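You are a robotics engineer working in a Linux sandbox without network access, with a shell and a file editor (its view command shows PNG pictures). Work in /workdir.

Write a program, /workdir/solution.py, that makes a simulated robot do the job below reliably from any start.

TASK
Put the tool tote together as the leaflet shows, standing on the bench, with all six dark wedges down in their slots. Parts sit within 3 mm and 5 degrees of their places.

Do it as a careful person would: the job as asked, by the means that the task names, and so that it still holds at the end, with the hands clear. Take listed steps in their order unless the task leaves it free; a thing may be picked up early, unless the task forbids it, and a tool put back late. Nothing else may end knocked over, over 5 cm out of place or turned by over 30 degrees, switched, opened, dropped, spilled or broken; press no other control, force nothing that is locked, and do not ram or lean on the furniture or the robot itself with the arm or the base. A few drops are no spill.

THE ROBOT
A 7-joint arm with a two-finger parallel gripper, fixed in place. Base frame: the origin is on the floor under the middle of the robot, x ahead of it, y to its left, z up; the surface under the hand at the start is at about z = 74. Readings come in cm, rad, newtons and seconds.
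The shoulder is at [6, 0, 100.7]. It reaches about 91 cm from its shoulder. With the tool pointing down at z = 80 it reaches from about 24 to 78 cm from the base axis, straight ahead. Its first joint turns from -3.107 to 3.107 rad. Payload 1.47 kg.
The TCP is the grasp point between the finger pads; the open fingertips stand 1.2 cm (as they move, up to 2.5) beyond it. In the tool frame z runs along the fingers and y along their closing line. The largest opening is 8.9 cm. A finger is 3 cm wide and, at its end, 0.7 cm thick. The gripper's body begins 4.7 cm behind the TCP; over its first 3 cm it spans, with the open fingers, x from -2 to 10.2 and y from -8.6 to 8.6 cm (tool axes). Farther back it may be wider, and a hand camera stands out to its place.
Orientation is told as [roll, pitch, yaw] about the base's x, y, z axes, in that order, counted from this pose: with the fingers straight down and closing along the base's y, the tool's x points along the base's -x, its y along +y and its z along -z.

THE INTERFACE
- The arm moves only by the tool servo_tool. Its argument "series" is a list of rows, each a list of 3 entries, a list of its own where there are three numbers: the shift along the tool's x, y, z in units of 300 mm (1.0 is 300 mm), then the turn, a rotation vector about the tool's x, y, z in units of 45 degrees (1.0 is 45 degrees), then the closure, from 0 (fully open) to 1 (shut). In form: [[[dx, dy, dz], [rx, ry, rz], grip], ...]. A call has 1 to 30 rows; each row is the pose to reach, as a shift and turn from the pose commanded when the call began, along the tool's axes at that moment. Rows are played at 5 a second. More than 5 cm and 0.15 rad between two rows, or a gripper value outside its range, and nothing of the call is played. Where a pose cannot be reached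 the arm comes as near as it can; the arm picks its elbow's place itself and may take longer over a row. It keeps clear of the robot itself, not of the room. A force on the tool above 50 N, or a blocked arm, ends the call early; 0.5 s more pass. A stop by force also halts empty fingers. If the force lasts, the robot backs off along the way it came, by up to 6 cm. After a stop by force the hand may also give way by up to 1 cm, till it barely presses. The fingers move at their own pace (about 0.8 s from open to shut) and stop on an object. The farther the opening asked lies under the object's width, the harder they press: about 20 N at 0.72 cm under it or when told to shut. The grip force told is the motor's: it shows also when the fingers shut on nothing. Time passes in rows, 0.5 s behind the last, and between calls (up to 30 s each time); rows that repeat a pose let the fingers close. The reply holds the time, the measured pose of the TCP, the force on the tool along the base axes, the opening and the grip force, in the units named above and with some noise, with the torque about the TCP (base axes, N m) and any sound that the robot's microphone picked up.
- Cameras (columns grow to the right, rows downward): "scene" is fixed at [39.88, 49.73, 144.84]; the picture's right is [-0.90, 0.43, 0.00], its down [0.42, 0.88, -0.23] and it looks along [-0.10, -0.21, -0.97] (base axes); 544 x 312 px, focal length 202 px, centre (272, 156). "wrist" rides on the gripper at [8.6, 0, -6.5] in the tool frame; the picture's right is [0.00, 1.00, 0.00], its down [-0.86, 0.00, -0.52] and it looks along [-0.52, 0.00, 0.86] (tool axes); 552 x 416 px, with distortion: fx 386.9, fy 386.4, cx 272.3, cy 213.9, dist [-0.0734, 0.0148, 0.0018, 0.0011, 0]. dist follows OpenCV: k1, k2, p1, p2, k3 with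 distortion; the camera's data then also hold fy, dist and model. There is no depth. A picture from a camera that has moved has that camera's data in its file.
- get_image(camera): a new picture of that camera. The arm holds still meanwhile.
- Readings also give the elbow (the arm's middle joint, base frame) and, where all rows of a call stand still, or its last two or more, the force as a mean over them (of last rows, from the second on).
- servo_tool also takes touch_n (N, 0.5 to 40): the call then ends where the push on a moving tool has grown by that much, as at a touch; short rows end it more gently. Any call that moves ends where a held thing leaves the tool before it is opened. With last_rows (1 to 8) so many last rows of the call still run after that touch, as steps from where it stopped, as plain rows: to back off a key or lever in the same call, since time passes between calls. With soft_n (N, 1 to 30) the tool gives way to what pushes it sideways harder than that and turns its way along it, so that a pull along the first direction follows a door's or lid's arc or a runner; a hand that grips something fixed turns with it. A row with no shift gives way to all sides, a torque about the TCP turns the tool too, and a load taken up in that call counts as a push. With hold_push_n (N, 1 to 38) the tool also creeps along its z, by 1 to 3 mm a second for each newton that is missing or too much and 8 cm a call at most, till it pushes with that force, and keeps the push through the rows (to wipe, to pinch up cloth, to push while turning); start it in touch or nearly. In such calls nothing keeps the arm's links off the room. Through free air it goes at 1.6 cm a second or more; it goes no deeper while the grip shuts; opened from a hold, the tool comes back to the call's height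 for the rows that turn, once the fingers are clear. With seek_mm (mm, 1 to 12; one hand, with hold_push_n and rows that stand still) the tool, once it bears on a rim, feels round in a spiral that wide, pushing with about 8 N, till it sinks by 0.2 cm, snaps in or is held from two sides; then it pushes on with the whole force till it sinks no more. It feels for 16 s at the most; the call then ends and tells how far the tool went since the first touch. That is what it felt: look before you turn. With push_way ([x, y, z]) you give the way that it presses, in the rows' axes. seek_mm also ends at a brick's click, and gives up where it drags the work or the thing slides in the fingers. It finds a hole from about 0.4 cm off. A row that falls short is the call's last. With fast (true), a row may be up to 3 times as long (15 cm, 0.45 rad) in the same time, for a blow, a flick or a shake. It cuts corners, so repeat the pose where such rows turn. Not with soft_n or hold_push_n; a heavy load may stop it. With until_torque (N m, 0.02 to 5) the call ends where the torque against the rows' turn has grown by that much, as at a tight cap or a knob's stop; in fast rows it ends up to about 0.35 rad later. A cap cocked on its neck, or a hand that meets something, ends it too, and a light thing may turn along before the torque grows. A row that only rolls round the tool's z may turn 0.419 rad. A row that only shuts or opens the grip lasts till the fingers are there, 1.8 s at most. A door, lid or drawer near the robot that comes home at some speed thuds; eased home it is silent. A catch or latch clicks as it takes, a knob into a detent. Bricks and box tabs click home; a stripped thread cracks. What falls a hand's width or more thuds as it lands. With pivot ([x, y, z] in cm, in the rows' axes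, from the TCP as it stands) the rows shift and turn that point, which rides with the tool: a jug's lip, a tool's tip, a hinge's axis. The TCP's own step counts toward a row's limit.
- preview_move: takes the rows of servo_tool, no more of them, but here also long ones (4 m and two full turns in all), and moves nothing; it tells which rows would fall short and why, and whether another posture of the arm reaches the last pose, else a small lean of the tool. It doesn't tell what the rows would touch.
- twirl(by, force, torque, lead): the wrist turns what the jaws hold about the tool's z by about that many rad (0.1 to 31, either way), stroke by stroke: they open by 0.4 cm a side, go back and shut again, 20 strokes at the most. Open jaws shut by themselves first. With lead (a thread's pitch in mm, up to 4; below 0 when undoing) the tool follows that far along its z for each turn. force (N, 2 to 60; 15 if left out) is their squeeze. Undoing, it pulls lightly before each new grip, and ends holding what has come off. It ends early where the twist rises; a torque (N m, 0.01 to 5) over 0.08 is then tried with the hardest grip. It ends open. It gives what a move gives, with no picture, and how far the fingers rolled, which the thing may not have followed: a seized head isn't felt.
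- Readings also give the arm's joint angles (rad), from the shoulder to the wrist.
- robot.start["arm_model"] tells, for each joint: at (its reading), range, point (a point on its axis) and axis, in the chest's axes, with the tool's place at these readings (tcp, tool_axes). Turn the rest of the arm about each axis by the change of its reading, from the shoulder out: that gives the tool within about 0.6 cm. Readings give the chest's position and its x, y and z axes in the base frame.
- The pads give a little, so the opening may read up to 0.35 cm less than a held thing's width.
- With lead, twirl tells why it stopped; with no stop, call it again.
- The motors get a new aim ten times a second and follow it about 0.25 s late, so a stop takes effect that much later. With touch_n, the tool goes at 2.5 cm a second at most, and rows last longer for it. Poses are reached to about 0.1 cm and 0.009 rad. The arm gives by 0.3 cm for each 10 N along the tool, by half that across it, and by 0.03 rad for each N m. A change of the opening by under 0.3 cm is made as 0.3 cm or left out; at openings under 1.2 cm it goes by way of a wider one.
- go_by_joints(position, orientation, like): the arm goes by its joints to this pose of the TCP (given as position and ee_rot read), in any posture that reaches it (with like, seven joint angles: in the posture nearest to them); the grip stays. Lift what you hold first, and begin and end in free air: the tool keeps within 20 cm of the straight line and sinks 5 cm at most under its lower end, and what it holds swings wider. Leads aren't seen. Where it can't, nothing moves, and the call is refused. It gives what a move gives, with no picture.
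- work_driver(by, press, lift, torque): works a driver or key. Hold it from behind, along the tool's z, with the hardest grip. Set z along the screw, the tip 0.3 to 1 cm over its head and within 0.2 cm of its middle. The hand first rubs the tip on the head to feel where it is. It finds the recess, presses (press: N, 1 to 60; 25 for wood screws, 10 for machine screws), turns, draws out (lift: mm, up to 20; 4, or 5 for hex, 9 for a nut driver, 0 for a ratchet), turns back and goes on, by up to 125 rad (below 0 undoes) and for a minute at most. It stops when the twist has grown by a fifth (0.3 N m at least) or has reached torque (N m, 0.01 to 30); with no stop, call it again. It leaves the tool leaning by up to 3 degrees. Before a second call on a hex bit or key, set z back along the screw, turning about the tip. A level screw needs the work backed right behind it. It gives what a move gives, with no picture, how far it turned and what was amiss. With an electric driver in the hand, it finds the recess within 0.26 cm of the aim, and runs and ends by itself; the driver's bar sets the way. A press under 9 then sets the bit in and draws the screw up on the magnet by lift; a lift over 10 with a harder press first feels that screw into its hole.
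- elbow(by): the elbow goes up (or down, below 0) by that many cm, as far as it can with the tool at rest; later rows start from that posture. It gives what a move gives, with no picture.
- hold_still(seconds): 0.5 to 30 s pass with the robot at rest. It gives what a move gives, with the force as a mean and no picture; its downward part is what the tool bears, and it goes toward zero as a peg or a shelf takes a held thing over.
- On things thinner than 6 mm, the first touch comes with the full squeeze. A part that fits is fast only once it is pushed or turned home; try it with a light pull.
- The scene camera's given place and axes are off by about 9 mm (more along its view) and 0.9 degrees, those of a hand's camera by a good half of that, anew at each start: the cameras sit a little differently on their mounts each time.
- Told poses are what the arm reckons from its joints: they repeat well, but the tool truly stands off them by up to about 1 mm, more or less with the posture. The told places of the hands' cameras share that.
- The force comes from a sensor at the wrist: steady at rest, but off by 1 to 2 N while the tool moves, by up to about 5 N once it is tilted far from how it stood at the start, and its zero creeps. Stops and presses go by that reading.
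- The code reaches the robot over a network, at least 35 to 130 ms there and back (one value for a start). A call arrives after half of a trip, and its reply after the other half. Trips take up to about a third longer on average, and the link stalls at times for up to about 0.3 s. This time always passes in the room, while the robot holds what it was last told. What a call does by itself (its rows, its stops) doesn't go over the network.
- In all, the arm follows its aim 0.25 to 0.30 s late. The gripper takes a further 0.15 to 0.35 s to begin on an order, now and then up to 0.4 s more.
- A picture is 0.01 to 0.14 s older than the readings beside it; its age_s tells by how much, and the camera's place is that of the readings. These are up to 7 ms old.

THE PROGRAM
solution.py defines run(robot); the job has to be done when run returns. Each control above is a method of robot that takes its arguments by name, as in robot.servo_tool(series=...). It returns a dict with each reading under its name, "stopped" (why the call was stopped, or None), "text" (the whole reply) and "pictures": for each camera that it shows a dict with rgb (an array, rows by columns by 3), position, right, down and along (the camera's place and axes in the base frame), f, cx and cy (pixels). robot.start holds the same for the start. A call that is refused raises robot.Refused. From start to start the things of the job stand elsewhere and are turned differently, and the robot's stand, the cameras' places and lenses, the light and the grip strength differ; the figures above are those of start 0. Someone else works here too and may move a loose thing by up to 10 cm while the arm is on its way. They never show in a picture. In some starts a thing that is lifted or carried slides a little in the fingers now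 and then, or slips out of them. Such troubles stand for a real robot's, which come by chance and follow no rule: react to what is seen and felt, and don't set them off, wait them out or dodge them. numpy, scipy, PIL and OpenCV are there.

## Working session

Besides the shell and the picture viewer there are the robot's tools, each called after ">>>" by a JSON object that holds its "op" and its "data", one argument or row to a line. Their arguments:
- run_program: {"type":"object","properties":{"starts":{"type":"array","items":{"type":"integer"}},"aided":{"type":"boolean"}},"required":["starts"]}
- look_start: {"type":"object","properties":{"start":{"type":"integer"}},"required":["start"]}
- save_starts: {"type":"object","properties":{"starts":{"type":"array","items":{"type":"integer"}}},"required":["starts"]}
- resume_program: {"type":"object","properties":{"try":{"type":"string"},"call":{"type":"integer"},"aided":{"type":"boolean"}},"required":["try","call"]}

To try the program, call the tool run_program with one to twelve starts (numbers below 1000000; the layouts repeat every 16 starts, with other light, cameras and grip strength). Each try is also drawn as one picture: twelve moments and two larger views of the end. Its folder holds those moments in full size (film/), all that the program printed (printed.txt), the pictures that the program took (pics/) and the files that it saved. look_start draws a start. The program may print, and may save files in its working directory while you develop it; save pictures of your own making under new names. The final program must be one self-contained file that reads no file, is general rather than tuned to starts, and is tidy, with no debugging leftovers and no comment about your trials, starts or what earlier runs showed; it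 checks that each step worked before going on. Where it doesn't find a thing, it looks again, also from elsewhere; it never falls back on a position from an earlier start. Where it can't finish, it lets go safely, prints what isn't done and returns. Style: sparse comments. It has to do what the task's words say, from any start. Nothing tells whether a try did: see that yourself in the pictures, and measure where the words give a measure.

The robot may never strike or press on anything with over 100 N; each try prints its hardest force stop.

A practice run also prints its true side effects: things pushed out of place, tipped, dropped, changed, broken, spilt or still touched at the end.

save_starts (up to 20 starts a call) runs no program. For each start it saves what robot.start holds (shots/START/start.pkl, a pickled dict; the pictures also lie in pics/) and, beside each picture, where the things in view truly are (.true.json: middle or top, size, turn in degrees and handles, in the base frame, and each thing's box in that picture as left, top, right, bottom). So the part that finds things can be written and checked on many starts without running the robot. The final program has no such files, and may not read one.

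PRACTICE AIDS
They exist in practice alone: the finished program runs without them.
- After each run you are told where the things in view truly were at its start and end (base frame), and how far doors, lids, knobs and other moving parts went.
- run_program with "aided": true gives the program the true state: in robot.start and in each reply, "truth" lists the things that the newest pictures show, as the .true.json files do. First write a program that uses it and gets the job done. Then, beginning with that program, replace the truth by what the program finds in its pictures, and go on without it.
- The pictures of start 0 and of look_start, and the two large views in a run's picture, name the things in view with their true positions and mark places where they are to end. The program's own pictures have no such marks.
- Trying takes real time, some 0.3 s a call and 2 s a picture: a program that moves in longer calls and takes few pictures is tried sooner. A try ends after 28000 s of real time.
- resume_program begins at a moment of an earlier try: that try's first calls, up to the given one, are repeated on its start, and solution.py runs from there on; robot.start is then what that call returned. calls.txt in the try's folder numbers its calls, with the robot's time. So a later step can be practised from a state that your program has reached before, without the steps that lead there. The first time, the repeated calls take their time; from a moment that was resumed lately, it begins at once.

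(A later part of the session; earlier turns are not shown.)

```bash
cd /workdir; cat src/10_geom.py src/20_vision.py
```

```text
"""Assembles the tool tote: ends, four wedges, sides, dividers, handle bar, two wedges.

Lengths are in cm and angles in rad. A pose is a 4x4 matrix in the base frame.
"""
import functools
import itertools

import cv2
import numpy as np
from scipy.spatial import ConvexHull
from scipy.spatial.transform import Rotation

# ---------------------------------------------------------------- geometry

X, Y, Z = np.eye(3)


def pose(R=np.eye(3), t=(0, 0, 0)):
    T = np.eye(4)
    T[:3, :3], T[:3, 3] = R, t
    return T


def shift(*t):
    return pose(t=t if len(t) == 3 else t[0])


def spin(w):
    return pose(cv2.Rodrigues(np.array(w, float))[0])


def spin_about(point, w):
    return shift(point) @ spin(w) @ shift(-np.asarray(point))


def inv(T):
    return pose(T[:3, :3].T, -T[:3, :3].T @ T[:3, 3])


def carry(T, points):
    return np.asarray(points) @ T[:3, :3].T + T[:3, 3]


def rotvec(T):
    return Rotation.from_matrix(T[:3, :3]).as_rotvec()


def norm(v):
    return np.linalg.norm(v, axis=-1)


def unit(v):
    return v / np.maximum(norm(v), 1e-9)[..., None]


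def wrap(angle):
    return (angle + np.pi) % (2 * np.pi) - np.pi


def heading(v):
    return np.arctan2(v[1], v[0])


def blend(A, B, k):
    D = inv(A) @ B
    return A @ shift(D[:3, 3] * k) @ spin(rotvec(D) * k)


def line(A, B, step=1.0, turn=0.1):
    """Poses from A (left out) to B."""
    D = inv(A) @ B
    n = int(max(norm(D[:3, 3]) / step, norm(rotvec(D)) / turn, 1) + 0.999)
    return [blend(A, B, k / n) for k in range(1, n + 1)]


def box(x0, x1, y0, y1, z0, z1, z1_far=None):
    z2 = z1 if z1_far is None else z1_far
    return np.array([[x0, y0, z0], [x1, y0, z0], [x1, y1, z0], [x0, y1, z0],
                     [x0, y0, z1], [x1, y0, z1], [x1, y1, z2], [x0, y1, z2]], float)


def mirrored(blocks, axis):
    return blocks + [b * (1 - 2 * axis) for b in blocks]


def planes(blocks):
    a, b, c = (blocks[:, i] for i in ([0, 4, 0, 1, 2, 3], [1, 5, 1, 2, 3, 0], [2, 6, 5, 6, 7, 4]))
    normals = unit(np.cross(b - a, c - a))
    normals *= np.sign(((a - blocks.mean(1)[:, None]) * normals).sum(2))[..., None]
    return normals, (normals * a).sum(2)


def hidden(normals, offsets, points, eye):
    """Which points have one of these convex blocks between themselves and the eye."""
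    flat = normals.reshape(-1, 3).T
    rate = ((eye - points) @ flat).reshape(len(points), -1, 6)
    rate[np.abs(rate) < 1e-9] = 1e-9
    t = (offsets - (points @ flat).reshape(rate.shape)) / rate
    return (np.where(rate < 0, t, 0).max(2).clip(0) < np.where(rate > 0, t, 1).min(2).clip(None, 1)).any(1)


class Solid:
    """A body made of convex blocks."""

    def __init__(self, blocks):
        self.blocks = np.array(blocks)
        self.normals, self.offsets = planes(self.blocks)
        self.skin = self.blocks.reshape(-1, 3)
        self.hull = self.skin[ConvexHull(self.skin).vertices]
        self.low, self.high = self.skin.min(0), self.skin.max(0)
        self.middle, self.radius = (self.low + self.high) / 2, norm(self.high - self.low) / 2

    def distance(self, points):
        heights = (points @ self.normals.reshape(-1, 3).T).reshape(*points.shape[:-1], -1, 6)
        return (heights - self.offsets).max(-1).min(-1)

    def inside(self, points):
        return self.distance(points) < 1e-6

    def gap(self, other, T, most=4.0):
        """How far it is to another solid that stands at T in this one's frame."""
        if norm(carry(T, other.middle) - self.middle) > self.radius + other.radius + most:
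            return most
        for solid, points in ((self, carry(T, other.skin)), (other, carry(inv(T), self.skin))):
            points = points[((points > solid.low - most) & (points < solid.high + most)).all(1)]
            if len(points) and most > 0:
                most = min(most, solid.distance(points).min())
        return most


class Shape(Solid):
    """A kind of thing, with points along its edges and over its skin.

    twins are the half turns that leave it the same, rests the ways it can lie on a bench.
    """

    def __init__(self, name, tone, blocks, twins=(), rests=(), spacing=0.12):
        super().__init__(blocks)
        self.name, self.tone = name, tone
        self.twins = [np.eye(4)] + [spin_about(self.middle, np.pi * axis) for axis in twins]
        self.rests = [self.set_down(spin(w)) for w in [(0, 0, 0), *rests]]
        self.trace_edges(spacing)
        self.cover_skin(1.2 if self.radius > 20 else 0.8)

    def set_down(self, T):
        x, y, _ = carry(T, self.middle)
        return shift(-x, -y, -carry(T, self.hull)[:, 2].min()) @ T

    def trace_edges(self, spacing):
        angles = (np.arange(24) + 0.37) * np.pi / 12
        pairs = [(i, (i + 1) % 4) for i in range(4)]
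        pairs += [(i + 4, j + 4) for i, j in pairs] + [(i, i + 4) for i in range(4)]
        rows = []
        for block, (i, j) in itertools.product(self.blocks, pairs):
            length = norm(block[j] - block[i])
            if length < 0.2:
                continue
            n = max(1, int(length / spacing))
            along = (block[j] - block[i]) / length
            points = block[i] + np.outer((np.arange(n) + 0.5) / n * length, along)
            u = unit(np.cross(along, [0.3, 0.5, 0.8]))
            ring = np.outer(np.cos(angles), u) + np.outer(np.sin(angles), np.cross(along, u))
            for point, solid in zip(points, self.inside(points[:, None] + 0.01 * ring)):
                if solid.sum() not in (0, 12, 24):
                    rows.append([*point, *along, *unit(ring[~solid].mean(0)), np.cos(solid.mean() * np.pi)])
        rows = np.array(rows)
        keys = np.c_[rows[:, :3] * 1.3 / spacing, np.abs(rows[:, 3:6]) * 5].round()
        rows = rows[np.sort(np.unique(keys, axis=0, return_index=True)[1])]
        self.along, self.outward, self.sharpness = rows[:, 3:6], rows[:, 6:9], rows[:, 9]
        self.range = 11 / ((np.arange(len(rows)) * 0.618) % 1 + 0.01)  # from afar fewer points will do
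        self.edges = rows[:, :3] - 0.025 * self.outward * (self.sharpness > 0)[:, None]  # edges are eased

    def cover_skin(self, spacing):
        points = []
        for b in self.blocks:
            counts = [int(norm(b[i] - b[0]) / spacing) + 2 for i in (1, 3, 4)]
            u, v, w = (g.reshape(-1, 1) for g in np.meshgrid(*(np.linspace(0, 1, n) for n in counts)))
            low, high = ((b[k] * (1 - u) + b[k + 1] * u) * (1 - v) + (b[k + 3] * (1 - u) + b[k + 2] * u) * v
                         for k in (0, 4))
            points.append((low * (1 - w) + high * w)[(np.c_[u, v, w] % 1 == 0).any(1)])
        points = np.concatenate(points)
        self.skin = points[np.unique((points * 4).round(), axis=0, return_index=True)[1]]


def slotted_tip(x0, y, half, z0, z1):
    near, far, slot = 11.445, 12.725, 0.64
    return [box(x0, near, y - half, y + half, z0, z1), box(far, 14, y - half, y + half, z0, z1),
            box(near, far, y - half, y - slot, z0, z1), box(near, far, y + slot, y + half, z0, z1)]


def end_blocks():
    def roof(y):
        return 16.4 - (y - 2.6) * 7.2 / 4.3

    return [box(-1.7, 1.7, -6.9, 6.9, 0, 1.2), box(-0.7, 0.7, -6.9, 6.9, 1.2, 2.56),
            box(-0.7, 0.7, -1.26, 1.26, 2.56, 4.04), box(-0.7, 0.7, -2.6, 2.6, 4.04, 13.36),
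            box(-0.7, 0.7, -2.6, 2.6, 15.04, 16.4), box(-0.7, -0.65, -1.24, 1.24, 13.36, 15.04),
            *mirrored([box(-0.7, 0.7, 1.24, 2.6, 13.36, 15.04), box(-0.7, 0.7, 3.94, 4.96, 2.56, 4.04),
                       box(-0.7, 0.7, 2.6, 4.96, 4.04, 16.4, roof(4.96)),
                       box(-0.7, 0.2, 4.96, 6.24, 2.56, roof(4.96), roof(6.24)),
                       box(-0.7, 0.7, 6.24, 6.9, 2.56, roof(6.24), 9.2)], Y)]


def wedge_blocks():
    tip = np.r_[box(-0.4, 0.4, -0.4, 0.4, 0, 1)[:4], box(-0.6, 0.6, -0.6, 0.6, 0, 0.6)[4:]]
    return [box(-0.6, 0.6, -1.2, 1.2, 2.2, 4.2), box(-0.6, 0.6, -0.6, 0.6, 0.6, 2.2), tip]


def stand_blocks():
    cuts = [-16.2] + [(i - 2.5) * 5.6 + d for i in range(6) for d in (-0.67, 0.67)] + [16.2]
    return mirrored([box(-16.2, 16.2, 0.67, 1.8, 0, 2.8)], Y) + [
        box(a, b, -0.67, 0.67, 0, 2.8) for a, b in zip(cuts[::2], cuts[1::2])]


QUARTER = np.pi / 2
BOTTOM = Shape('bottom', 'beech', [box(-10, 10, -4.95, 4.95, 2.6, 4)] + mirrored(
    [box(5.2, 8, -4.95, 4.95, 0, 2.6)] + mirrored(slotted_tip(10, 2.6, 1.3, 2.6, 4), Y), X), [Z])
END = Shape('end', 'cherry', end_blocks(), [], [X * QUARTER, -X * QUARTER, Y * 1.637, Y * -1.637])
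SIDE = Shape('side', 'cherry', [box(-10.45, 10.45, -0.6, 0.2, 0, 5.4), box(-2.76, 2.76, 0.2, 0.6, 0, 5.4)]
             + mirrored([box(4.04, 10.45, 0.2, 0.6, 0, 5.4)], X), [Y], [X * QUARTER, -X * QUARTER, Y * QUARTER])
DIVIDER = Shape('divider', 'pine', [box(-5.35, 5.35, -0.6, 0.6, 0, 4)], [X, Y, Z], [X * QUARTER, Y * QUARTER])
HANDLE = Shape('handle bar', 'pine', mirrored(slotted_tip(0, 0, 1.2, 0, 1.6), X), [X, Y, Z], [X * QUARTER])
WEDGE = Shape('wedge', 'walnut', wedge_blocks(), [Z], [Y * QUARTER, X * QUARTER, X * np.pi], 0.08)
STAND = Shape('key stand', 'deal', stand_blocks(), [Z], spacing=0.2)
LEAFLET = Shape('leaflet', 'paper', [np.r_[box(-21, 21, -9.75, 9.65, 0, 1)[:4], box(-21, 21, 5.4, 5.6, 0, 26.3)[4:]]],
                spacing=0.4)


class Thing:
    def __init__(self, shape, T):
        self.shape, self.T = shape, T
        self.seat = None
        self.lost = False

    @property
    def middle(self):
        return carry(self.T, self.shape.middle)

    @property
    def skin(self):
        return carry(self.T, self.shape.skin)


# ---------------------------------------------------------------- vision

CAMERA = pose(Rotation.from_matrix([[0, -0.8558, -0.5172], [1, 0, 0], [0, -0.5172, 0.8558]]).as_matrix(),
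              (8.63, 0, -6.41))
# Mean and spread of log(R/G), log(G/B) and log(G), counted from the bench's colour.
TONES = {
    'bench': [((0, 0, 0), (.02, .022, .2)), ((.02, .03, -.55), (.025, .035, .3))],
    'grey': [((-.035, -.12, -.2), (.04, .05, .8))],
    'paper': [((-.045, -.1, .33), (.025, .035, .15))],
    'beech': [((.14, .165, .09), (.02, .027, .16)), ((.17, .21, -.55), (.045, .06, .35))],
    'cherry': [((.28, .22, -.2), (.035, .04, .22)), ((.35, .31, -.7), (.06, .08, .45))],
    'pine': [((.02, .063, .27), (.02, .02, .14)), ((.075, .145, -.35), (.035, .05, .27))],
    'walnut': [((.2, .06, -.87), (.03, .03, .18)), ((.22, .14, -1.2), (.06, .07, .33))],
    'deal': [((.07, .175, .2), (.025, .027, .14)), ((.16, .32, -.55), (.05, .09, .35))],
}
WIDE = (20, 16, 12, 9, 7, 5, 4, 3, 2, 2)
ON_BENCH = np.array([3, 3, 0.02, 0.0005, 0.0005, 0.5])


def tip_reach(opening):
    return np.interp(opening, [0, 1.2, 2.7, 4.5, 6.7, 8.9], [2.45, 2.42, 2.36, 2.2, 1.8, 1.2])


def finger_blocks(opening, margin=0.0):
    y, tip, m = opening / 2, tip_reach(opening), margin
    return np.array(mirrored([box(-1.5 - m, 1.5 + m, y - m / 3, y + 0.75 + m, tip - 1.9, tip + m),
                              box(-1.5 - m, 1.5 + m, y - m / 3, y + 1.35 + m, -4.7, tip - 1.8 + m)], Y))


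def sample(image, uv):
    flat = np.asarray(uv, np.float32).reshape(-1, 2)
    pad = -len(flat) % 512
    grid = np.r_[flat, np.zeros((pad, 2), np.float32)].reshape(-1, 512, 2)
    out = cv2.remap(image, grid, None, cv2.INTER_LINEAR, borderMode=cv2.BORDER_REPLICATE)
    return out.reshape(-1, *image.shape[2:])[:len(flat)].reshape(*uv.shape[:-1], *image.shape[2:])


def tone_shares(colour, burnt):
    """How well each pixel suits each tone. Where a channel is burnt out, its colour is only a lower bound."""
    like = dict.fromkeys(TONES, 0)
    for tone, modes in TONES.items():
        for mean, spread in modes:
            off = (colour - np.float32(mean)) / np.float32(spread)
            off[burnt & (off < 0)] = 0
            like[tone] += (1 + np.einsum('ijk,ijk->ij', off, off) / 4) ** -4 / np.float32(np.prod(spread) ** 0.5)
    ground = like['bench'] + like['grey']
    rivals = 0.15 * (sum(like.values()) - ground)
    return {tone: l / (l + 0.01 + rivals + (ground - l if tone in ('bench', 'grey') else ground - 0.15 * l))
            for tone, l in like.items()}


class Camera:
    """What is learnt about a camera: how it sits on its mount and how it shows the bench."""

    def __init__(self):
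        self.offset, self.bench = np.eye(4), None


class View:
    def __init__(self, picture, camera, opening=None):
        self.camera, self.opening = camera, opening
        axes = np.c_[picture['right'], picture['down'], picture['along']]
        self.told = pose(Rotation.from_matrix(axes).as_matrix(), picture['position'])
        self.tool = self.told @ inv(CAMERA)
        self.focal = np.array([picture['f'], picture.get('fy', picture['f'])])
        self.centre = np.array([picture['cx'], picture['cy']]) - 0.5
        self.dist = picture.get('dist', np.zeros(5))
        rgb = np.asarray(picture['rgb'], np.float32)
        self.size = np.array(rgb.shape[1::-1])
        self.image = cv2.GaussianBlur(rgb, (0, 0), 0.6)
        log = np.log(cv2.GaussianBlur(rgb, (0, 0), 1.0) + 4)
        self.colour = np.dstack([log[..., 0] - log[..., 1], log[..., 1] - log[..., 2], log[..., 1]])
        self.shares = None

    @property
    def T(self):
        return self.told @ self.camera.offset

    def tone(self, name):
        if self.shares is None:
            colour = self.colour - self.camera.bench
            plain = (np.abs(colour) < [0.025, 0.03, 0.7]).all(2)
            if plain.mean() > 0.1:
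                colour[..., 2] -= np.clip(np.percentile(colour[plain, 2], 60), -0.3, 0.3)
            self.shares = tone_shares(colour, self.image[..., [0, 1, 1]] > 250)
            self.shares['paper'] = cv2.morphologyEx(  # the drawings on it count as paper
                self.shares['paper'], cv2.MORPH_CLOSE, cv2.getStructuringElement(cv2.MORPH_CROSS, (91, 91)))
        return self.shares[name]

    def project(self, points):
        c = carry(inv(self.T), points)
        depth = np.maximum(c[..., 2], 1)
        x, y = c[..., 0] / depth, c[..., 1] / depth
        k1, k2, p1, p2, k3 = self.dist
        r2 = np.minimum(x * x + y * y, 2)
        gain = 1 + r2 * (k1 + r2 * (k2 + r2 * k3))
        uv = np.stack([x * gain + 2 * p1 * x * y + p2 * (r2 + 2 * x * x),
                       y * gain + p1 * (r2 + 2 * y * y) + 2 * p2 * x * y], -1) * self.focal + self.centre
        return uv, (c[..., 2] > 3) & (uv > 4).all(-1) & (uv < self.size - 5).all(-1)

    def outline(self, blocks):
        mask = np.zeros(self.size[::-1], np.uint8)
        for block in blocks:
            if carry(inv(self.T), block)[:, 2].max() > 3:
                cv2.fillConvexPoly(mask, cv2.convexHull(self.project(block)[0].round().astype(np.int32)), 1)
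        return mask

    def fingers(self):
        return [] if self.opening is None else carry(self.tool, finger_blocks(self.opening, 0.15))

    def visible(self, thing, others):
        """Indices of the edge points that this picture can show."""
        shape, T, eye = thing.shape, thing.T, self.T[:3, 3]
        index = np.nonzero(norm(carry(T, shape.edges) - eye) < shape.range)[0]
        index = index[self.project(carry(T, shape.edges[index]))[1]]
        lifted = shape.edges + 0.05 * shape.outward
        if len(index):
            index = index[~hidden(shape.normals, shape.offsets, lifted[index], carry(inv(T), eye))]
        if len(index) and self.opening is not None:
            index = index[~hidden(*planes(self.fingers()), carry(T, lifted[index]), eye)]
        ray = carry(T, shape.middle) - eye
        for other in others:
            k = np.clip((other.middle - eye) @ ray / (ray @ ray), 0, 1)
            near = norm(eye + k * ray - other.middle) < other.shape.radius + k * shape.radius + 1
            if len(index) and near and other is not thing:
                back = inv(other.T)
                index = index[~hidden(other.shape.normals, other.shape.offsets,
                                      carry(back @ T, lifted[index]), carry(back, eye))]
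        return index

    def match(self, shape, T, index, span):
        """Seeks each edge point across its edge: offset (px), weight, slope (px per cm), support, rim."""
        points, along, outward = carry(T, shape.edges[index]), *(
            v[index] @ T[:3, :3].T for v in (shape.along, shape.outward))
        rays = points - self.T[:3, 3]
        across = unit(np.cross(rays, along))
        across *= np.where((across * outward).sum(1) < 0, -1, 1)[:, None]
        rim = np.abs((unit(np.cross(across, along)) * outward).sum(1)) < shape.sharpness[index]
        uv, framed = self.project(points)
        tangent = unit(self.project(points + 0.02 * along)[0] - uv)
        normal = tangent[:, ::-1] * [1, -1]
        gain = ((self.project(points + 0.02 * across)[0] - uv) * normal).sum(1) / 0.02
        normal *= np.sign(gain)[:, None]
        steps = np.arange(-span - 2.5, span + 2.6, 0.5)
        spots = uv[:, None] + normal[:, None] * steps[:, None]
        profile = sum(sample(self.image, spots + k * tangent[:, None]) for k in (-1.5, 0, 1.5)) / 3
        slope = norm(profile[:, 5:-3] - profile[:, 3:-5]) / np.sqrt(profile[:, 4:-4].mean(2) / 120 + 0.1)
        tone = sample(self.tone(shape.tone), spots)
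        inner, outer, steps = tone[:, :-8], tone[:, 8:], steps[4:-4]
        fitting = np.where(rim[:, None], (0.15 + 0.85 * inner) * (1 - 0.6 * outer),
                           0.15 + 0.85 * np.minimum(inner, outer))
        if span > 6:  # from afar only the outline can be told from other edges
            fitting = rim[:, None] * np.clip(1.6 * inner, 0, 1) * np.clip(1 - 1.6 * outer, 0, 1)
        merit = slope / (slope + 15) * fitting * np.exp(-0.5 * (steps / (0.6 * span)) ** 2)
        merit = merit[:, 1:-1] * ((slope[:, 1:-1] > slope[:, :-2]) & (slope[:, 1:-1] >= slope[:, 2:]))
        i, j = np.arange(len(index)), merit.argmax(1) + 1
        a, b, c = slope[i, j - 1], slope[i, j], slope[i, j + 1]
        found = framed & (merit.max(1) > 0)
        offset = np.where(found, steps[j] + 0.25 * (a - c) / np.minimum(a - 2 * b + c, -1e-6), span)
        weight = found * np.clip(b / 20, 0, 1) ** 2 * np.clip(fitting[i, j] * 2.5, 0, 1)
        support = found * np.clip((b - 3) / 7, 0, 1) * np.exp(-0.5 * (offset / 0.9) ** 2)
        support *= np.clip(0.2 + 2 * inner[i, j], 0, 1)
        shaded = outward[:, 2] < -0.4  # lower edges merge with the shadow
        weight *= np.where(shaded, 0.3, 1) / (1 + (offset / ((0.7 if span > 6 else 0.3) * span)) ** 2) ** 2
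        return offset, weight, across * np.abs(gain)[:, None], support, rim & ~shaded


class Fit:
    """Draws the edges of things that move as one onto those in some pictures.

    spread holds what is known beforehand: three shifts and three turns, about the axes of the pose `about`.
    """

    def __init__(self, things, views, others, spread=ON_BENCH, about=None, spans=(6, 5, 4, 3, 2, 2), move=np.eye(4)):
        about = shift(things[0].T[:3, 3]) if about is None else about
        others = [other for other in others if other not in things]
        back, stiffness = inv(about), np.diag(np.asarray(spread, float) ** -2)
        for step, span in enumerate(spans):
            if step in (0, len(spans) - 2):
                group = [Thing(thing.shape, move @ thing.T) for thing in things]
                seen = [(view, thing, view.visible(moved, others + group))
                        for view in views for thing, moved in zip(things, group)]
            so_far = back @ move @ about
            H, g = stiffness.copy(), -stiffness @ np.r_[so_far[:3, 3], rotvec(so_far)]
            support, rims = [np.zeros(0)], [np.zeros(0, bool)]
            for view, thing, index in seen:
                if len(index) > 3:
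                    offset, weight, slope, good, rim = view.match(thing.shape, move @ thing.T, index, span)
                    slope = slope @ about[:3, :3]
                    J = np.c_[slope, np.cross(carry(back @ move @ thing.T, thing.shape.edges[index]), slope)]
                    H += J.T @ (J * weight[:, None])
                    g += J.T @ (weight * offset)
                    support.append(good)
                    rims.append(rim)
            change = np.linalg.solve(H, g)
            move = about @ shift(change[:3]) @ spin(change[3:]) @ back @ move
        support, rims = np.concatenate(support), np.concatenate(rims)
        self.move, self.T = move, move @ things[0].T
        self.count, self.total = rims.sum(), support.sum()
        self.score = support[rims].sum() / (self.count + 3)
        self.doubt = np.sqrt(np.diag(np.linalg.inv(H)))


def bench_colour(colours):
    """The commonest warm colour among these."""
    colours = colours[(colours[:, 0] > -0.05) & (colours[:, 1] > 0.02)]
    colours = colours[::max(1, len(colours) // 1500)] / [0.015, 0.02, 0.25]
    near = norm(colours[:, None] - colours) < 1.5
    return np.float32(np.median(colours[near[near.sum(1).argmax()]], 0) * [0.015, 0.02, 0.25])


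def calibrate(camera, things, views, spans):
    """Fits the camera's offset together with the things' places. Returns how far the bench's height moved."""
    rise = 0.0
    for span in spans:
        n = 7 + 3 * len(things)
        H, g = np.diag(np.r_[[4.0] * 3, [1e4] * 3, 4.0, np.ones(n - 7)]), np.zeros(n)
        for view, (k, thing) in itertools.product(views, enumerate(things)):
            index = view.visible(thing, things)
            if len(index) < 10:
                continue
            offset, weight, slope, _, _ = view.match(thing.shape, thing.T, index, span)
            points = carry(thing.T, thing.shape.edges[index])
            local = slope @ view.T[:3, :3]
            J = np.zeros((len(index), n))
            J[:, :7] = np.c_[-local, -np.cross(carry(inv(view.T), points), local), slope[:, 2]]
            J[:, 7 + 3 * k:10 + 3 * k] = np.c_[slope[:, :2], np.cross(points - thing.T[:3, 3], slope)[:, 2]]
            H += J.T @ (J * weight[:, None])
            g += J.T @ (weight * offset)
        change = np.linalg.solve(H, g)
        camera.offset = camera.offset @ shift(change[:3]) @ spin(change[3:6])
        for thing, (x, y, turn) in zip(things, change[7:].reshape(-1, 3)):
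            thing.T = shift(x, y, change[6]) @ spin_about(thing.T[:3, 3], turn * Z) @ thing.T
        rise += change[6]
    return rise


def floor_grid(low, high, cell):
    return np.stack(np.meshgrid(*(np.arange(a, b, cell) for a, b in zip(low, high))), -1)


def at_height(grid, z):
    return np.concatenate([grid, np.full((*grid.shape[:-1], 1), z)], -1)


def same_both_ways(shape, T):
    return any(abs(rotvec(T @ twin @ inv(T))[2]) > 3 for twin in shape.twins)


def template_peaks(shape, rest, evidence, grid, allowed, count):
    """Allowed places on the grid where slices of the resting shape agree with evidence(height)."""
    cell = grid[0, 1, 0] - grid[0, 0, 0]
    hull = carry(rest, shape.hull)
    top, reach = hull[:, 2].max(), norm(hull[:, :2]).max()
    half = int((reach + 1.5) / cell) + 1
    patch = floor_grid([-half * cell] * 2, [(half + 0.5) * cell] * 2, cell / 2)[:4 * half + 1, :4 * half + 1]
    layers = []
    for z in [0.5, 3] if shape is LEAFLET else [top - 0.1, 0.55 * top, 0.2 * top][:3 if top > 2 else 1]:
        solid = shape.inside(carry(inv(rest), at_height(patch, z))).astype(np.float32)
        ring = cv2.dilate(solid, np.ones((2 * int(2 / cell) + 1,) * 2)) - cv2.dilate(solid, np.ones((3, 3)))
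        if shape is LEAFLET:
            solid, ring = (part * (patch[..., 1] < 0.6 * z - 7) for part in (solid, ring))
        kernel = solid / solid.sum() - (0.3 if layers else 1 if shape is LEAFLET else 0.7) * ring / ring.sum()
        layers.append((kernel * (0.5 if layers else 1), evidence(z)))
    halves = same_both_ways(shape, rest) or (shape is not LEAFLET and top > 5)
    turns = np.arange(0, np.pi if halves else 2 * np.pi, min(0.26, 1.0 / reach))
    best, best_turn = np.full(grid.shape[:2], -9, np.float32), np.zeros(grid.shape[:2])
    for turn in turns:
        warp = cv2.getRotationMatrix2D((2 * half, 2 * half), -np.degrees(turn), 1)
        score = 0
        for kernel, layer in layers:
            turned = cv2.blur(cv2.warpAffine(kernel, warp, kernel.shape), (3, 3))[::2, ::2] * 4
            score = score + cv2.filter2D(layer, -1, turned, borderType=cv2.BORDER_CONSTANT)
        best_turn[score > best] = turn
        best = np.maximum(best, score)
    best *= allowed * 2 / (len(layers) + 1)
    peaks = []
    for _ in range(count):
        cell_index = np.unravel_index(best.argmax(), best.shape)
        peaks.append((best[cell_index], shift(*grid[cell_index], 0) @ spin(best_turn[cell_index] * Z) @ rest))
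        best[norm(grid - grid[cell_index]) < max(1.5, 0.4 * reach)] = -9
    return peaks


def evidence_for(shape, views, others, grid, level):
    """How far the pictures agree that the shape's colour is at some height over the grid."""
    maps = []
    for view in views:
        free = 1 - view.outline(view.fingers()).astype(np.float32)
        for other in others:
            covered = cv2.dilate(view.outline(carry(other.T, other.shape.blocks)), np.ones((5, 5)))
            free *= 1 - covered * (1 if other.shape is LEAFLET else np.minimum(1, 3 * view.tone(other.shape.tone)))
        maps.append(np.dstack([free * view.tone(shape.tone), free]))

    def evidence(z):
        total = 0
        for view, both in zip(views, maps):
            uv, framed = view.project(at_height(grid, level + z))
            total = total + sample(both, uv) * framed[..., None]
        return (total[..., 0] / (total[..., 1] + 0.4)).astype(np.float32)

    return evidence


def turned_round(shape, T):
    return spin_about(carry(T, shape.middle), np.pi * Z) @ T


def best_facing(shape, fit, views, others):
    """Some things look much the same both ways round: takes the way that shows more of their edges."""
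    if shape is LEAFLET or same_both_ways(shape, fit.T):
        return fit
    spans = (3, 2, 2) if fit.score > 0.7 else WIDE
    other_way = Fit([Thing(shape, turned_round(shape, fit.T))], views, others, spans=spans)
    return max(fit, other_way, key=lambda f: f.total)


def overlap(shape, T, other):
    return other.shape.inside(carry(inv(other.T) @ T, shape.skin)).mean()


def search(shape, views, others, spot, radius, rests, count=3):
    """Fits of the shape where it may rest within radius of a spot and at its height, best first."""
    reach = radius + min(shape.radius + 2, 24)
    grid = floor_grid(spot[:2] - reach, spot[:2] + reach, 0.3 if shape is WEDGE else 0.8 if shape is LEAFLET else 0.4)
    evidence = functools.lru_cache(None)(evidence_for(shape, views, others, grid, spot[2]))
    allowed, fits = norm(grid - spot[:2]) < radius, []
    peaks = [peak for rest in rests for peak in template_peaks(shape, rest, evidence, grid, allowed, count)]
    for merit, T in sorted(peaks, key=lambda peak: -peak[0]):
        if merit > 0.12:
            fit = best_facing(shape, Fit([Thing(shape, shift(spot[2] * Z) @ T)], views, others, spans=WIDE), views, others)
            if fit.count > 20 and all(overlap(shape, fit.T, other) < 0.1 for other in others):
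                fits.append(fit)
                if fit.score > 0.8 and len(rests) == 1:
                    break
    return sorted(fits, key=lambda f: -f.score)
```

```bash
cd /workdir; cat src/30_arm.py src/40_bench.py src/45_lookout.py
```

```text
# ---------------------------------------------------------------- arm

DOWN = pose(np.diag([-1.0, 1.0, -1.0]))
FULL = 8.88
LOWEST, HIGHEST = np.array([[-1.5, -1.3, -1, 0.6, -1.4, 0.2, -2.65], [2.0, 1.5, 1, 3.08, 1.4, 2.7, 2.65]])


class Trouble(Exception):
    """A step went otherwise than planned."""


class Arm:
    def __init__(self, robot):
        self.robot, self.reply, self.camera = robot, robot.start, Camera()
        model = robot.start['arm_model']
        chest = pose(np.transpose(robot.start['chest axes']), robot.start['chest position'])
        self.zero, self.pivots = np.array(model['at']), carry(chest, model['point'])
        self.axes = unit(np.array(model['axis']) @ chest[:3, :3].T)
        self.twists = [pose(np.cross(np.eye(3), axis), np.cross(pivot, axis)) * np.c_[[1, 1, 1, 0]]
                       for pivot, axis in zip(self.pivots, self.axes)]
        self.home = chest @ pose(np.transpose(model['tool_axes']), model['tcp'])
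        self.shoulder = self.pivots[1]
        self.T, self.asked = self.measured, FULL

    @property
    def measured(self):
        return pose(Rotation.from_euler('xyz', self.reply['ee_rot']).as_matrix(), self.reply['position']) @ DOWN

    @property
    def opening(self):
        return self.reply['opening']

    @property
    def joints(self):
        return np.array(self.reply['joint angles'])

    def forward(self, q):
        """Tool poses, and the joints' pivots and axes, for rows of joint angles."""
        T, pivots, axes = np.tile(np.eye(4), (len(q), 1, 1)), [], []
        for pivot, axis, K, angle in zip(self.pivots, self.axes, self.twists, (q - self.zero).T[..., None, None]):
            pivots.append(T[:, :3, :3] @ pivot + T[:, :3, 3])
            axes.append(T[:, :3, :3] @ axis)
            T = T @ (np.eye(4) + np.sin(angle) * K + (1 - np.cos(angle)) * (K @ K))
        return T @ self.home, np.stack(pivots, 1), np.stack(axes, 1)

    def solve(self, goals):
        """Joint angles with the elbow up for a stack of tool poses, and which of these are within reach."""
        goals = np.reshape(goals, (-1, 4, 4))
        azimuth = heading((goals[:, :3, 3] - 25 * goals[:, :3, 2] - self.shoulder).T)
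        q = np.tile([0, 0.3, 0, 1.5, 0, 1.3, 0], (len(goals), 1))
        q[:, 0], q[:, 6] = azimuth, wrap(azimuth - heading(goals[:, :3, 0].T))
        used = [0, 1, 3, 4, 5, 6]
        for _ in range(12):
            T, pivots, axes = self.forward(q)
            error = np.c_[goals[:, :3, 3] - T[:, :3, 3], 15 * np.cross(T[:, :3, :3], goals[:, :3, :3], axis=1).sum(2)]
            reached = norm(error) < 0.03
            if reached.all():
                break
            J = np.dstack([np.cross(axes, T[:, None, :3, 3] - pivots), 30 * axes])[:, used]
            change = np.linalg.solve(J @ J.transpose(0, 2, 1) + 0.5 * np.eye(6), J @ error[..., None])[..., 0]
            q[:, used] += change / np.maximum(1, np.abs(change).max(1) / 0.6)[:, None]
            q = np.clip(q, LOWEST, HIGHEST)
        return q, reached & (norm((pivots[:, 5] - self.shoulder)[:, :2]) > 15)

    def between(self, qa, qb):
        ends = self.forward(np.array([qa, qb]))[0]
        sweep = np.abs(qb - qa)
        n = int(max(norm(ends[0, :3, 3] - ends[1, :3, 3]) / 1.8, (sweep[0] + sweep[4:].sum()) / 0.1)) + 2
        return list(self.forward(np.linspace(qa, qb, n))[0])

    def follow(self, poses, opening=None, **options):
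        """Plays the poses as rows. Tells whether the last was reached with no stop."""
        if opening is not None:
            self.asked = opening
        for first in range(0, len(poses), 25):
            part = poses[first:first + 25]
            rows = [[(D[:3, 3] / 30).tolist(), (rotvec(D) / (np.pi / 4)).tolist(), 1 - self.asked / FULL]
                    for D in inv(self.T) @ np.array(part)]
            self.reply = self.robot.servo_tool(series=rows, **options)
            self.T = part[-1]
            if self.reply['stopped'] or 'out of reach' in self.reply['text']:
                self.T = self.measured
                return False
        return True

    def move(self, goal, step=1.0, **options):
        return self.follow(line(self.T, goal, step, min(0.1, step / 12)), **options)

    def set_opening(self, opening):
        self.follow([self.T] * 3, opening)

    @property
    def felt(self):
        return np.array(self.reply.get('mean force', self.reply['ft_force']))

    def force(self):
        self.follow([self.T] * 3)
        return self.felt

    def by_joints(self, goal):
        self.reply = self.robot.go_by_joints(
            position=goal[:3, 3].tolist(), like=self.solve(goal)[0][0].tolist(),
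            orientation=Rotation.from_matrix((goal @ DOWN)[:3, :3]).as_euler('xyz').tolist())
        self.T = self.measured

    def picture(self):
        return View(self.robot.get_image(camera='wrist')['pictures']['wrist'], self.camera, self.opening)


@functools.lru_cache(None)
def hand_solids(opening):
    knuckle, half = tip_reach(opening) - 5.9, max(5, opening / 2 + 4.15)
    return Solid(finger_blocks(opening)), Solid([
        box(-2, 2, -half, half, -9, knuckle), box(-3.8, 3.8, -5.2, 5.2, -15, -7.7), box(-5, 5, -5, 5, -31, -15),
        box(6.8, 10.4, -2, 2, -8.8, -4.5), box(2, 8, -1, 1, -15, -7)])


def hand(opening):
    return hand_solids(round(float(opening), 1))


# For each shape: the axis that the jaws close along, the width there, and spots for the pads to cover.
PADS = {
    END: [(X, 1.4, [(0, 0, 14.6), (0, 5, 7), (0, -5, 7)]), (Z, 1.2, [(1.4, 0, 0.6), (-1.4, 0, 0.6)])],
    SIDE: [(Y, 1.2, [(x, 0, z) for x in (0, -1.3, 1.3, -6, 6, -8.8, 8.8) for z in (1.5, 3.9)]),
           (Z, 5.4, [(x, 0, 2.7) for x in (0, -6, 6, -8.8, 8.8)])],
    DIVIDER: [(Y, 1.2, [(x, 0, z) for x in (0, -3.8, 3.8) for z in (1.4, 2.6)]),
              (Z, 4, [(x, 0, 2) for x in (0, -3.8, 3.8)])],
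    HANDLE: [(Y, 2.4, [(x, 0, 0.8) for x in np.linspace(-12, 12, 17)]), (Z, 1.6, [(0, 0, 0.8)])],
    WEDGE: [(Y, 2.4, [(0, 0, 3.2)]), (X, 1.2, [(0, 0, 3.2)])],
}


class Grasps:
    """The ways to hold a shape: tool poses in its frame, with their widths and the pads' area on it."""

    def __init__(self, shape):
        small = shape is WEDGE
        pad = at_height(floor_grid((-1.35, -1.1), (1.4, 2.3), 0.18), 0)[..., [0, 2, 1]].reshape(-1, 3)
        found = []
        for (axis, width, spots), sign, turn in itertools.product(
                PADS[shape], (1, -1), np.linspace(0, 2 * np.pi, 48 if small else 24, endpoint=False)):
            ahead = carry(spin(turn * axis), np.roll(axis, 1))
            R = np.c_[np.cross(sign * axis, ahead), sign * axis, ahead]
            for spot, bite, aside in itertools.product(
                    spots, (1.2, 0.8, 0.4, 0.1, -0.2) if small else (1.4, 0.9, 0.55, 0.3, 0.1),
                    (0, -0.6, 0.6, -0.9, 0.9, -1.2, 1.2) if small else (0,)):
                G = pose(R, spot) @ shift(aside, 0, bite - 2.35)
                touched = min(shape.inside(carry(G, pad + side * (width / 2 - 0.1) * Y)).sum() for side in (1, -1))
                body = hand(width)[1]
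                if touched * 0.18 ** 2 > (0.75 if small else 1.2) and body.gap(shape, inv(G), 0.4) >= 0.4:
                    found.append((G, width, touched * 0.18 ** 2))
        self.G, self.width, self.area = map(np.array, zip(*found))


grasps_of = functools.lru_cache(None)(Grasps)

# ---------------------------------------------------------------- the bench



class Bench:
    """Knows what stands where, and how to get about and look without touching it."""

    def __init__(self, robot):
        self.arm = Arm(robot)
        self.things, self.level, self.floor = [], 74.0, 0.0
        self.bottom = self.held = self.hold = self.width = self.outline = self.fence = None

    def of(self, shape):
        return [thing for thing in self.things if thing.shape is shape]

    def set_outline(self, points):
        """The bench reaches at least as far as these points; the hand stays near them and the robot."""
        self.outline = points[ConvexHull(points[:, :2]).vertices, :2]
        self.fence = ConvexHull(np.r_[self.outline, self.arm.shoulder[None, :2]]).equations

    def beyond_fence(self, points):
        return (points[..., :2] @ self.fence[:, :2].T + self.fence[:, 2]).max(-1)

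    def gaps(self, T, opening, most=2.0):
        fingers, body = hand(opening)
        back = inv(T)
        for thing in self.things:
            if thing is not self.held:
                there = back @ thing.T
                gap = min(fingers.gap(thing.shape, there, most), body.gap(thing.shape, there, most + 0.4) - 0.4)
                if self.held:
                    gap = min(gap, self.held.shape.gap(thing.shape, inv(self.hold) @ there, most))
                yield thing, gap

    def room(self, T, opening, most=2.0):
        """The least gap round the hand at T and what it holds."""
        points = carry(T, np.concatenate([solid.hull for solid in hand(opening)]))
        least = min(points[:, 2].min() - self.level - self.floor, 10.5 - self.beyond_fence(points).max(), most)
        if self.held:
            least = min(least, carry(T @ self.hold, self.held.shape.hull)[:, 2].min() - self.level + 0.6)
        return min([least] + [gap for _, gap in self.gaps(T, opening, most)])

    def raised(self, T, z):
        inward = unit((self.arm.shoulder - T[:3, 3]) * [1, 1, 0])
        options = np.array([shift(k * inward + max(0, z - T[2, 3]) * Z) @ T for k in (0, 1, 2, 4, 7, 11, 16, -5, -10)])
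        q, reached = self.arm.solve(options)
        return (options[reached.argmax()], q[reached.argmax()]) if reached.any() else None

    def route(self, goal, opening):
        """The lowest clear way: up, across by the joints, and down."""
        here = self.arm.T
        tight = min(self.room(here, opening), self.room(goal, opening), 0.7) - 0.15
        D = inv(here) @ goal
        if norm(D[:3, 3]) < 5 and norm(rotvec(D)) < 0.3:
            if all(self.room(T, opening, 0.7) > tight for T in line(here, goal)):
                return line(here, goal)
        for z in min(here[2, 3], goal[2, 3]) + np.array([0, 1.5, 3, 5, 7, 10, 13, 16, 20, 24, 29, 35]):
            tops = self.raised(here, z), self.raised(goal, z)
            if None in tops:
                continue
            (A, qa), (B, qb) = tops
            across, up, down = self.arm.between(qa, qb)[1:-1] + [B], line(here, A, 1.5), line(B, goal, 1.5)
            if (all(self.room(T, opening, 1.3) > 1.2 for T in across[::-1])
                    and all(self.room(T, opening, 0.7) > tight for T in up + down)):
                return up + [A] + across + [B] + down
        raise Trouble('no clear way')

    def go(self, poses, opening=None, **options):
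        """Follows the poses, minding that what is held stays in the fingers."""
        done = self.arm.follow(poses, opening, **options)
        if self.held:
            self.held.T = self.arm.T @ self.hold
            if not done:
                self.arm.force()
            if self.arm.opening < self.width - 0.55:
                thing, self.held = self.held, None
                thing.lost = True
                raise Trouble(f'the {thing.shape.name} slipped out')
        return done

    def travel(self, goal, opening=None):
        arm = self.arm
        if not self.held and abs(arm.joints[2]) > 0.35 and self.room(arm.T, arm.opening, 4) > 3.5:
            arm.by_joints(arm.T)
        path = self.route(goal, max(arm.opening, opening or 0))
        if not self.go(path, opening):
            raise Trouble('stopped on the way')
        if norm(arm.measured[:3, 3] - goal[:3, 3]) > 0.2:
            arm.T = arm.measured

    def viewpoint(self, target, distance, azimuth, slant=0.55):
        """A free tool pose from which the camera looks at the target, about as asked."""
        asked = np.array(list(itertools.product(np.arange(-7, 9) * np.pi / 8, (0.1, 0.32, 0.55, 0.8), (1, 1.2, 1.5))))
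        asked = asked[np.argsort(np.abs(asked[:, 0]) + 2 * np.abs(asked[:, 1] - slant) + 2 * asked[:, 2])]
        poses = np.array([shift(target) @ spin((azimuth + turn) * Z) @ DOWN @ spin((tilt - 0.544) * -Y)
                          @ pose(CAMERA[:3, :3]) @ shift(0, 0, -distance * far) @ inv(CAMERA)
                          for turn, tilt, far in asked])
        for T in poses[self.arm.solve(poses)[1]]:
            eye = (T @ CAMERA)[:3, 3]
            spots = target + np.outer(np.linspace(0.2, 1, 40), eye - target)
            if self.room(T, FULL) > 1.5 and all(
                    t.lost or t is self.held or t.shape.distance(carry(inv(t.T), spots)).min() > 0.3
                    for t in self.things):
                return T

    def view(self, target, distance, azimuth, slant=0.55):
        T = self.viewpoint(np.asarray(target, float), distance, azimuth, slant)
        if T is None:
            return []
        self.travel(T, FULL)
        return [self.arm.picture()]

# ---------------------------------------------------------------- finding things

STOCK = {BOTTOM: 1, LEAFLET: 1, END: 2, SIDE: 2, STAND: 1, HANDLE: 1, DIVIDER: 2, WEDGE: 6}
# Spots to look at (ahead of the bottom and to its left), with the view's azimuth and slant.
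FIRST_TOUR = [(12, -12, -0.8, 0.8), (12, -36, -1.0, 0.55), (-2, -40, -1.9, 0.1), (-10, -26, -2.4, 0.32),
              (0, 0, -1.9, 0.55), (-8, 0, 3.1, 0.1), (0, 0, 1.9, 0.55), (-12, 28, 2.4, 0.32), (0, 34, 1.6, 0.1),
              (10, 28, 1.0, 0.55), (10, 10, 0.8, 0.8)]
SECOND_TOUR = [(-22, 30, 2.4, 0.55), (-24, -5, 3.1, 0.32), (-14, -45, -1.9, 0.55), (5, -52, -1.2, 0.55)]
THIRD_TOUR = [(24, -30, -0.6, 0.55), (22, 0, 0.4, 0.32), (20, 25, 0.8, 0.55), (-5, 42, 1.6, 0.55), (0, 0, 2.4, 0.1)]

# How far things may be from where they are thought to be: three shifts and three turns.
AT_REST = np.array([0.1, 0.1, 0.005, 0.0003, 0.0003, 0.02])
AS_A_WHOLE = np.array([0.3, 0.3, 0.03, 0.0007, 0.0007, 0.03])
IN_PLAY = np.array([0.02, 0.02, 0.002, 0.0002, 0.001, 0.003])
IN_HAND = np.array([0.05, 0.02, 0.03, 0.003, 0.005, 0.003])
SLID = np.array([1.5, 0.05, 1.5, 0.01, 0.4, 0.01])
ANYHOW = np.array([0.3, 0.3, 0.3, 0.05, 0.05, 0.05])
NEAR = (6, 6, 5, 4, 3, 2, 2)


def levelled(T, z):
    return shift(*T[:2, 3], z) @ spin(heading(T[:3, 0]) * Z)


class Lookout(Bench):
    """Finds the things on the bench and keeps track of them."""

    def rough_bottom(self):
        view = View(self.arm.robot.get_image(camera='scene')['pictures']['scene'], Camera())
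        grid = floor_grid((15, -60), (90, 80), 0.7)
        uv, framed = view.project(at_height(grid, self.level))
        near = np.abs(norm(grid - self.arm.shoulder[:2]) - 54) < 26
        view.camera.bench = bench_colour(sample(view.colour, uv)[framed & near])
        evidence = evidence_for(BOTTOM, [view], [], grid, self.level)
        T = template_peaks(BOTTOM, BOTTOM.rests[0], evidence, grid, near, 1)[0][1]
        return self.facing(shift(0, 0, self.level) @ T)

    def facing(self, T):
        """The bottom's pose, turned so that x points away from the robot."""
        away = T[:2, 1] @ (T[:3, 3] - self.arm.shoulder)[:2] > 0
        return T @ spin((QUARTER if away else -QUARTER) * Z)

    def tour(self, frame, stops):
        return [view for u, v, azimuth, slant in stops
                for view in self.view(carry(frame, [u, v, 0]), 42, heading(frame[:, 0]) + azimuth, slant)]

    def find_bottom(self, frame, views):
        grid = carry(frame, at_height(floor_grid((-15, -30), (15, 30), 1.0), 0))
        colours = [sample(view.colour, uv)[framed] for view in views for uv, framed in [view.project(grid)]]
        self.arm.camera.bench = bench_colour(np.concatenate(colours))
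        for fit in search(BOTTOM, views, [], frame[:3, 3], 35, BOTTOM.rests):
            bottom = Thing(BOTTOM, fit.T)
            self.arm.camera.offset = np.eye(4)
            rise = calibrate(self.arm.camera, [bottom], views, WIDE)
            if Fit([bottom], views, [], spans=(2, 2)).score > 0.55:
                self.level += rise
                return bottom
        self.arm.camera.offset = np.eye(4)

    def hunt(self, shape, views, spot, radius, rests, others):
        """The pose of one more thing of this shape, or None. Doubtful finds get a closer look."""
        for k in range(4):
            fits = search(shape, views, others, spot, radius, rests, 5 if len(rests) == 1 else 2)
            if shape is LEAFLET:
                ahead = unit(spot - self.arm.shoulder)
                return next((fit.T for fit in fits if fit.score > 0.25 and fit.T[:3, 1] @ ahead > 0.4), None)
            if not fits or fits[0].score < (0.35 if k < 3 else 0.6):
                return None
            if k == 3 or (fits[0].score > 0.72 and fits[0].count > 8 * shape.radius + 40):
                return fits[0].T
            middle = carry(fits[0].T, shape.middle)
            views += self.view(middle, 36, heading(middle - self.arm.shoulder) + (1.6, -1.6, 0)[k], 0.2)

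    def take_stock(self, frame, views, any_way_up):
        for shape, number in STOCK.items():
            spot, radius = ((26, 0, 0), 22) if shape is LEAFLET else ((0, -5, 0), 62)
            while len(self.of(shape)) < number:
                rests = shape.rests if any_way_up else shape.rests[:1]
                T = self.hunt(shape, views, carry(frame, spot), radius, rests, self.things)
                if T is None:
                    break
                self.things.append(Thing(shape, T))
        return len(self.things) == sum(STOCK.values())

    def survey(self):
        arm, bottom, views = self.arm, None, []
        self.floor = 27
        arm.move(shift(0, 0, max(0, self.level + 33 - arm.T[2, 3])) @ arm.T, 2)
        for _ in range(3):
            frame = self.rough_bottom()
            outward = unit((frame[:3, 3] - arm.shoulder) * [1, 1, 0])
            arm.by_joints(shift(*(arm.shoulder + 42 * outward)[:2], self.level + 35)
                          @ spin((heading(outward) - 0.9) * Z) @ DOWN)
            self.set_outline(carry(frame, box(-14, 14, -30, 28, 0, 0)))
            views += self.tour(frame, FIRST_TOUR)
            bottom = self.find_bottom(frame, views)
            if bottom:
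                break
        else:
            raise Trouble('the bottom is not to be seen')
        self.bottom, self.things = bottom, [bottom]
        frame = self.facing(bottom.T)
        for later, stops in enumerate(([], SECOND_TOUR, THIRD_TOUR)):
            views += self.tour(frame, stops)
            if self.take_stock(frame, views, later == 2):
                break
        parts = [thing for thing in self.things if thing.shape is not LEAFLET]
        self.level += calibrate(arm.camera, parts, views, (4, 3, 2, 2))
        self.set_outline(np.concatenate([carry(thing.T, thing.shape.hull) for thing in self.things]))
        self.floor = 0

    def tote(self):
        return [thing for thing in self.things if thing.seat or thing is self.bottom]

    def move_tote(self, move):
        for thing in self.tote():
            thing.T = move @ thing.T

    def refit(self, things, view, close, far, about=None):
        """Fits things near where they were, and farther off if they are not seen there."""
        fit = Fit(things, [view], self.things, close, about, NEAR)
        if fit.score < 0.75 and fit.count > 15:
            wide = Fit(things, [view], self.things, far, about, WIDE)
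            if wide.total > 1.1 * fit.total:
                return wide
        return fit

    def track_held(self, view):
        thing, pads = self.held, view.tool @ shift(0, 0, 1.5)
        thing.T = view.tool @ self.hold
        fit = self.refit([thing], view, IN_HAND, SLID, pads)
        if fit.score < 0.55:
            slides = [shift(x, 0, z) @ spin(turn * Y) for x, z, turn in itertools.product(
                (0, -0.7, 0.7), (0, 0.7), (0, -0.2, 0.2))]
            fit = max([fit] + [Fit([thing], [view], self.things, SLID, pads, WIDE, pads @ slide @ inv(pads))
                               for slide in slides], key=lambda f: f.total * f.score)
        if fit.score > 0.35:
            thing.T, self.hold = fit.T, inv(view.tool) @ fit.T

    def track_tote(self, view):
        bottom = self.bottom
        self.move_tote(levelled(bottom.T, self.level) @ inv(bottom.T))
        fit = self.refit(self.tote(), view, AS_A_WHOLE, ON_BENCH)
        if fit.count > 50 and fit.score > 0.45:
            self.move_tote(fit.move)
            for thing in self.tote():
                fit = Fit([thing], [view], self.things, IN_PLAY, thing.T, (4, 3, 2, 2))
                if fit.count > 25 and fit.score > 0.5:
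                    thing.T = fit.T
        elif fit.count > 150 and fit.score < 0.3:
            bottom.lost = True

    def look(self):
        """Takes a picture and brings all that it shows up to date."""
        view = self.arm.picture()
        if self.held:
            self.track_held(view)
        self.track_tote(view)
        for thing in self.things:
            if thing not in [self.held, *self.tote()] and thing.shape is not LEAFLET and not thing.lost:
                aloft = carry(thing.T, thing.shape.hull)[:, 2].min() > self.level + 1
                fit = self.refit([thing], view, *((ANYHOW / 5, ANYHOW) if aloft else (AT_REST, ON_BENCH)))
                if fit.count > 15 and fit.score > 0.6:
                    thing.T = fit.T
                elif fit.count > 25 + 3 * thing.shape.radius and fit.score < 0.3:
                    thing.lost = True
        return view

    def find_again(self, thing):
        spot, views = np.r_[thing.middle[:2], self.level], []
        others = [other for other in self.things if not other.lost]
        azimuth, frame = heading(spot - self.arm.shoulder), self.facing(self.bottom.T)
        self.floor = 18 if thing.shape in (END, BOTTOM) else 7
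        for radius, turns in ((16, (1.3, -1.3)), (28, (0, 2.4, -2.4)), (70, ())):
            for turn in turns:
                views += self.view(spot, 32 if radius < 20 else 42, azimuth + turn, 0.3)
            if not turns:
                views += self.tour(frame, FIRST_TOUR + SECOND_TOUR)
            T = self.hunt(thing.shape, views, spot, radius, thing.shape.rests, others)
            if T is not None:
                if thing is self.bottom:
                    self.move_tote(max((T @ twin @ inv(thing.T) for twin in BOTTOM.twins), key=np.trace))
                thing.T, thing.lost = thing.T if thing is self.bottom else T, False
                break
        self.floor = 0
        if thing.lost:
            raise Trouble(f'a {thing.shape.name} is not to be seen')
```

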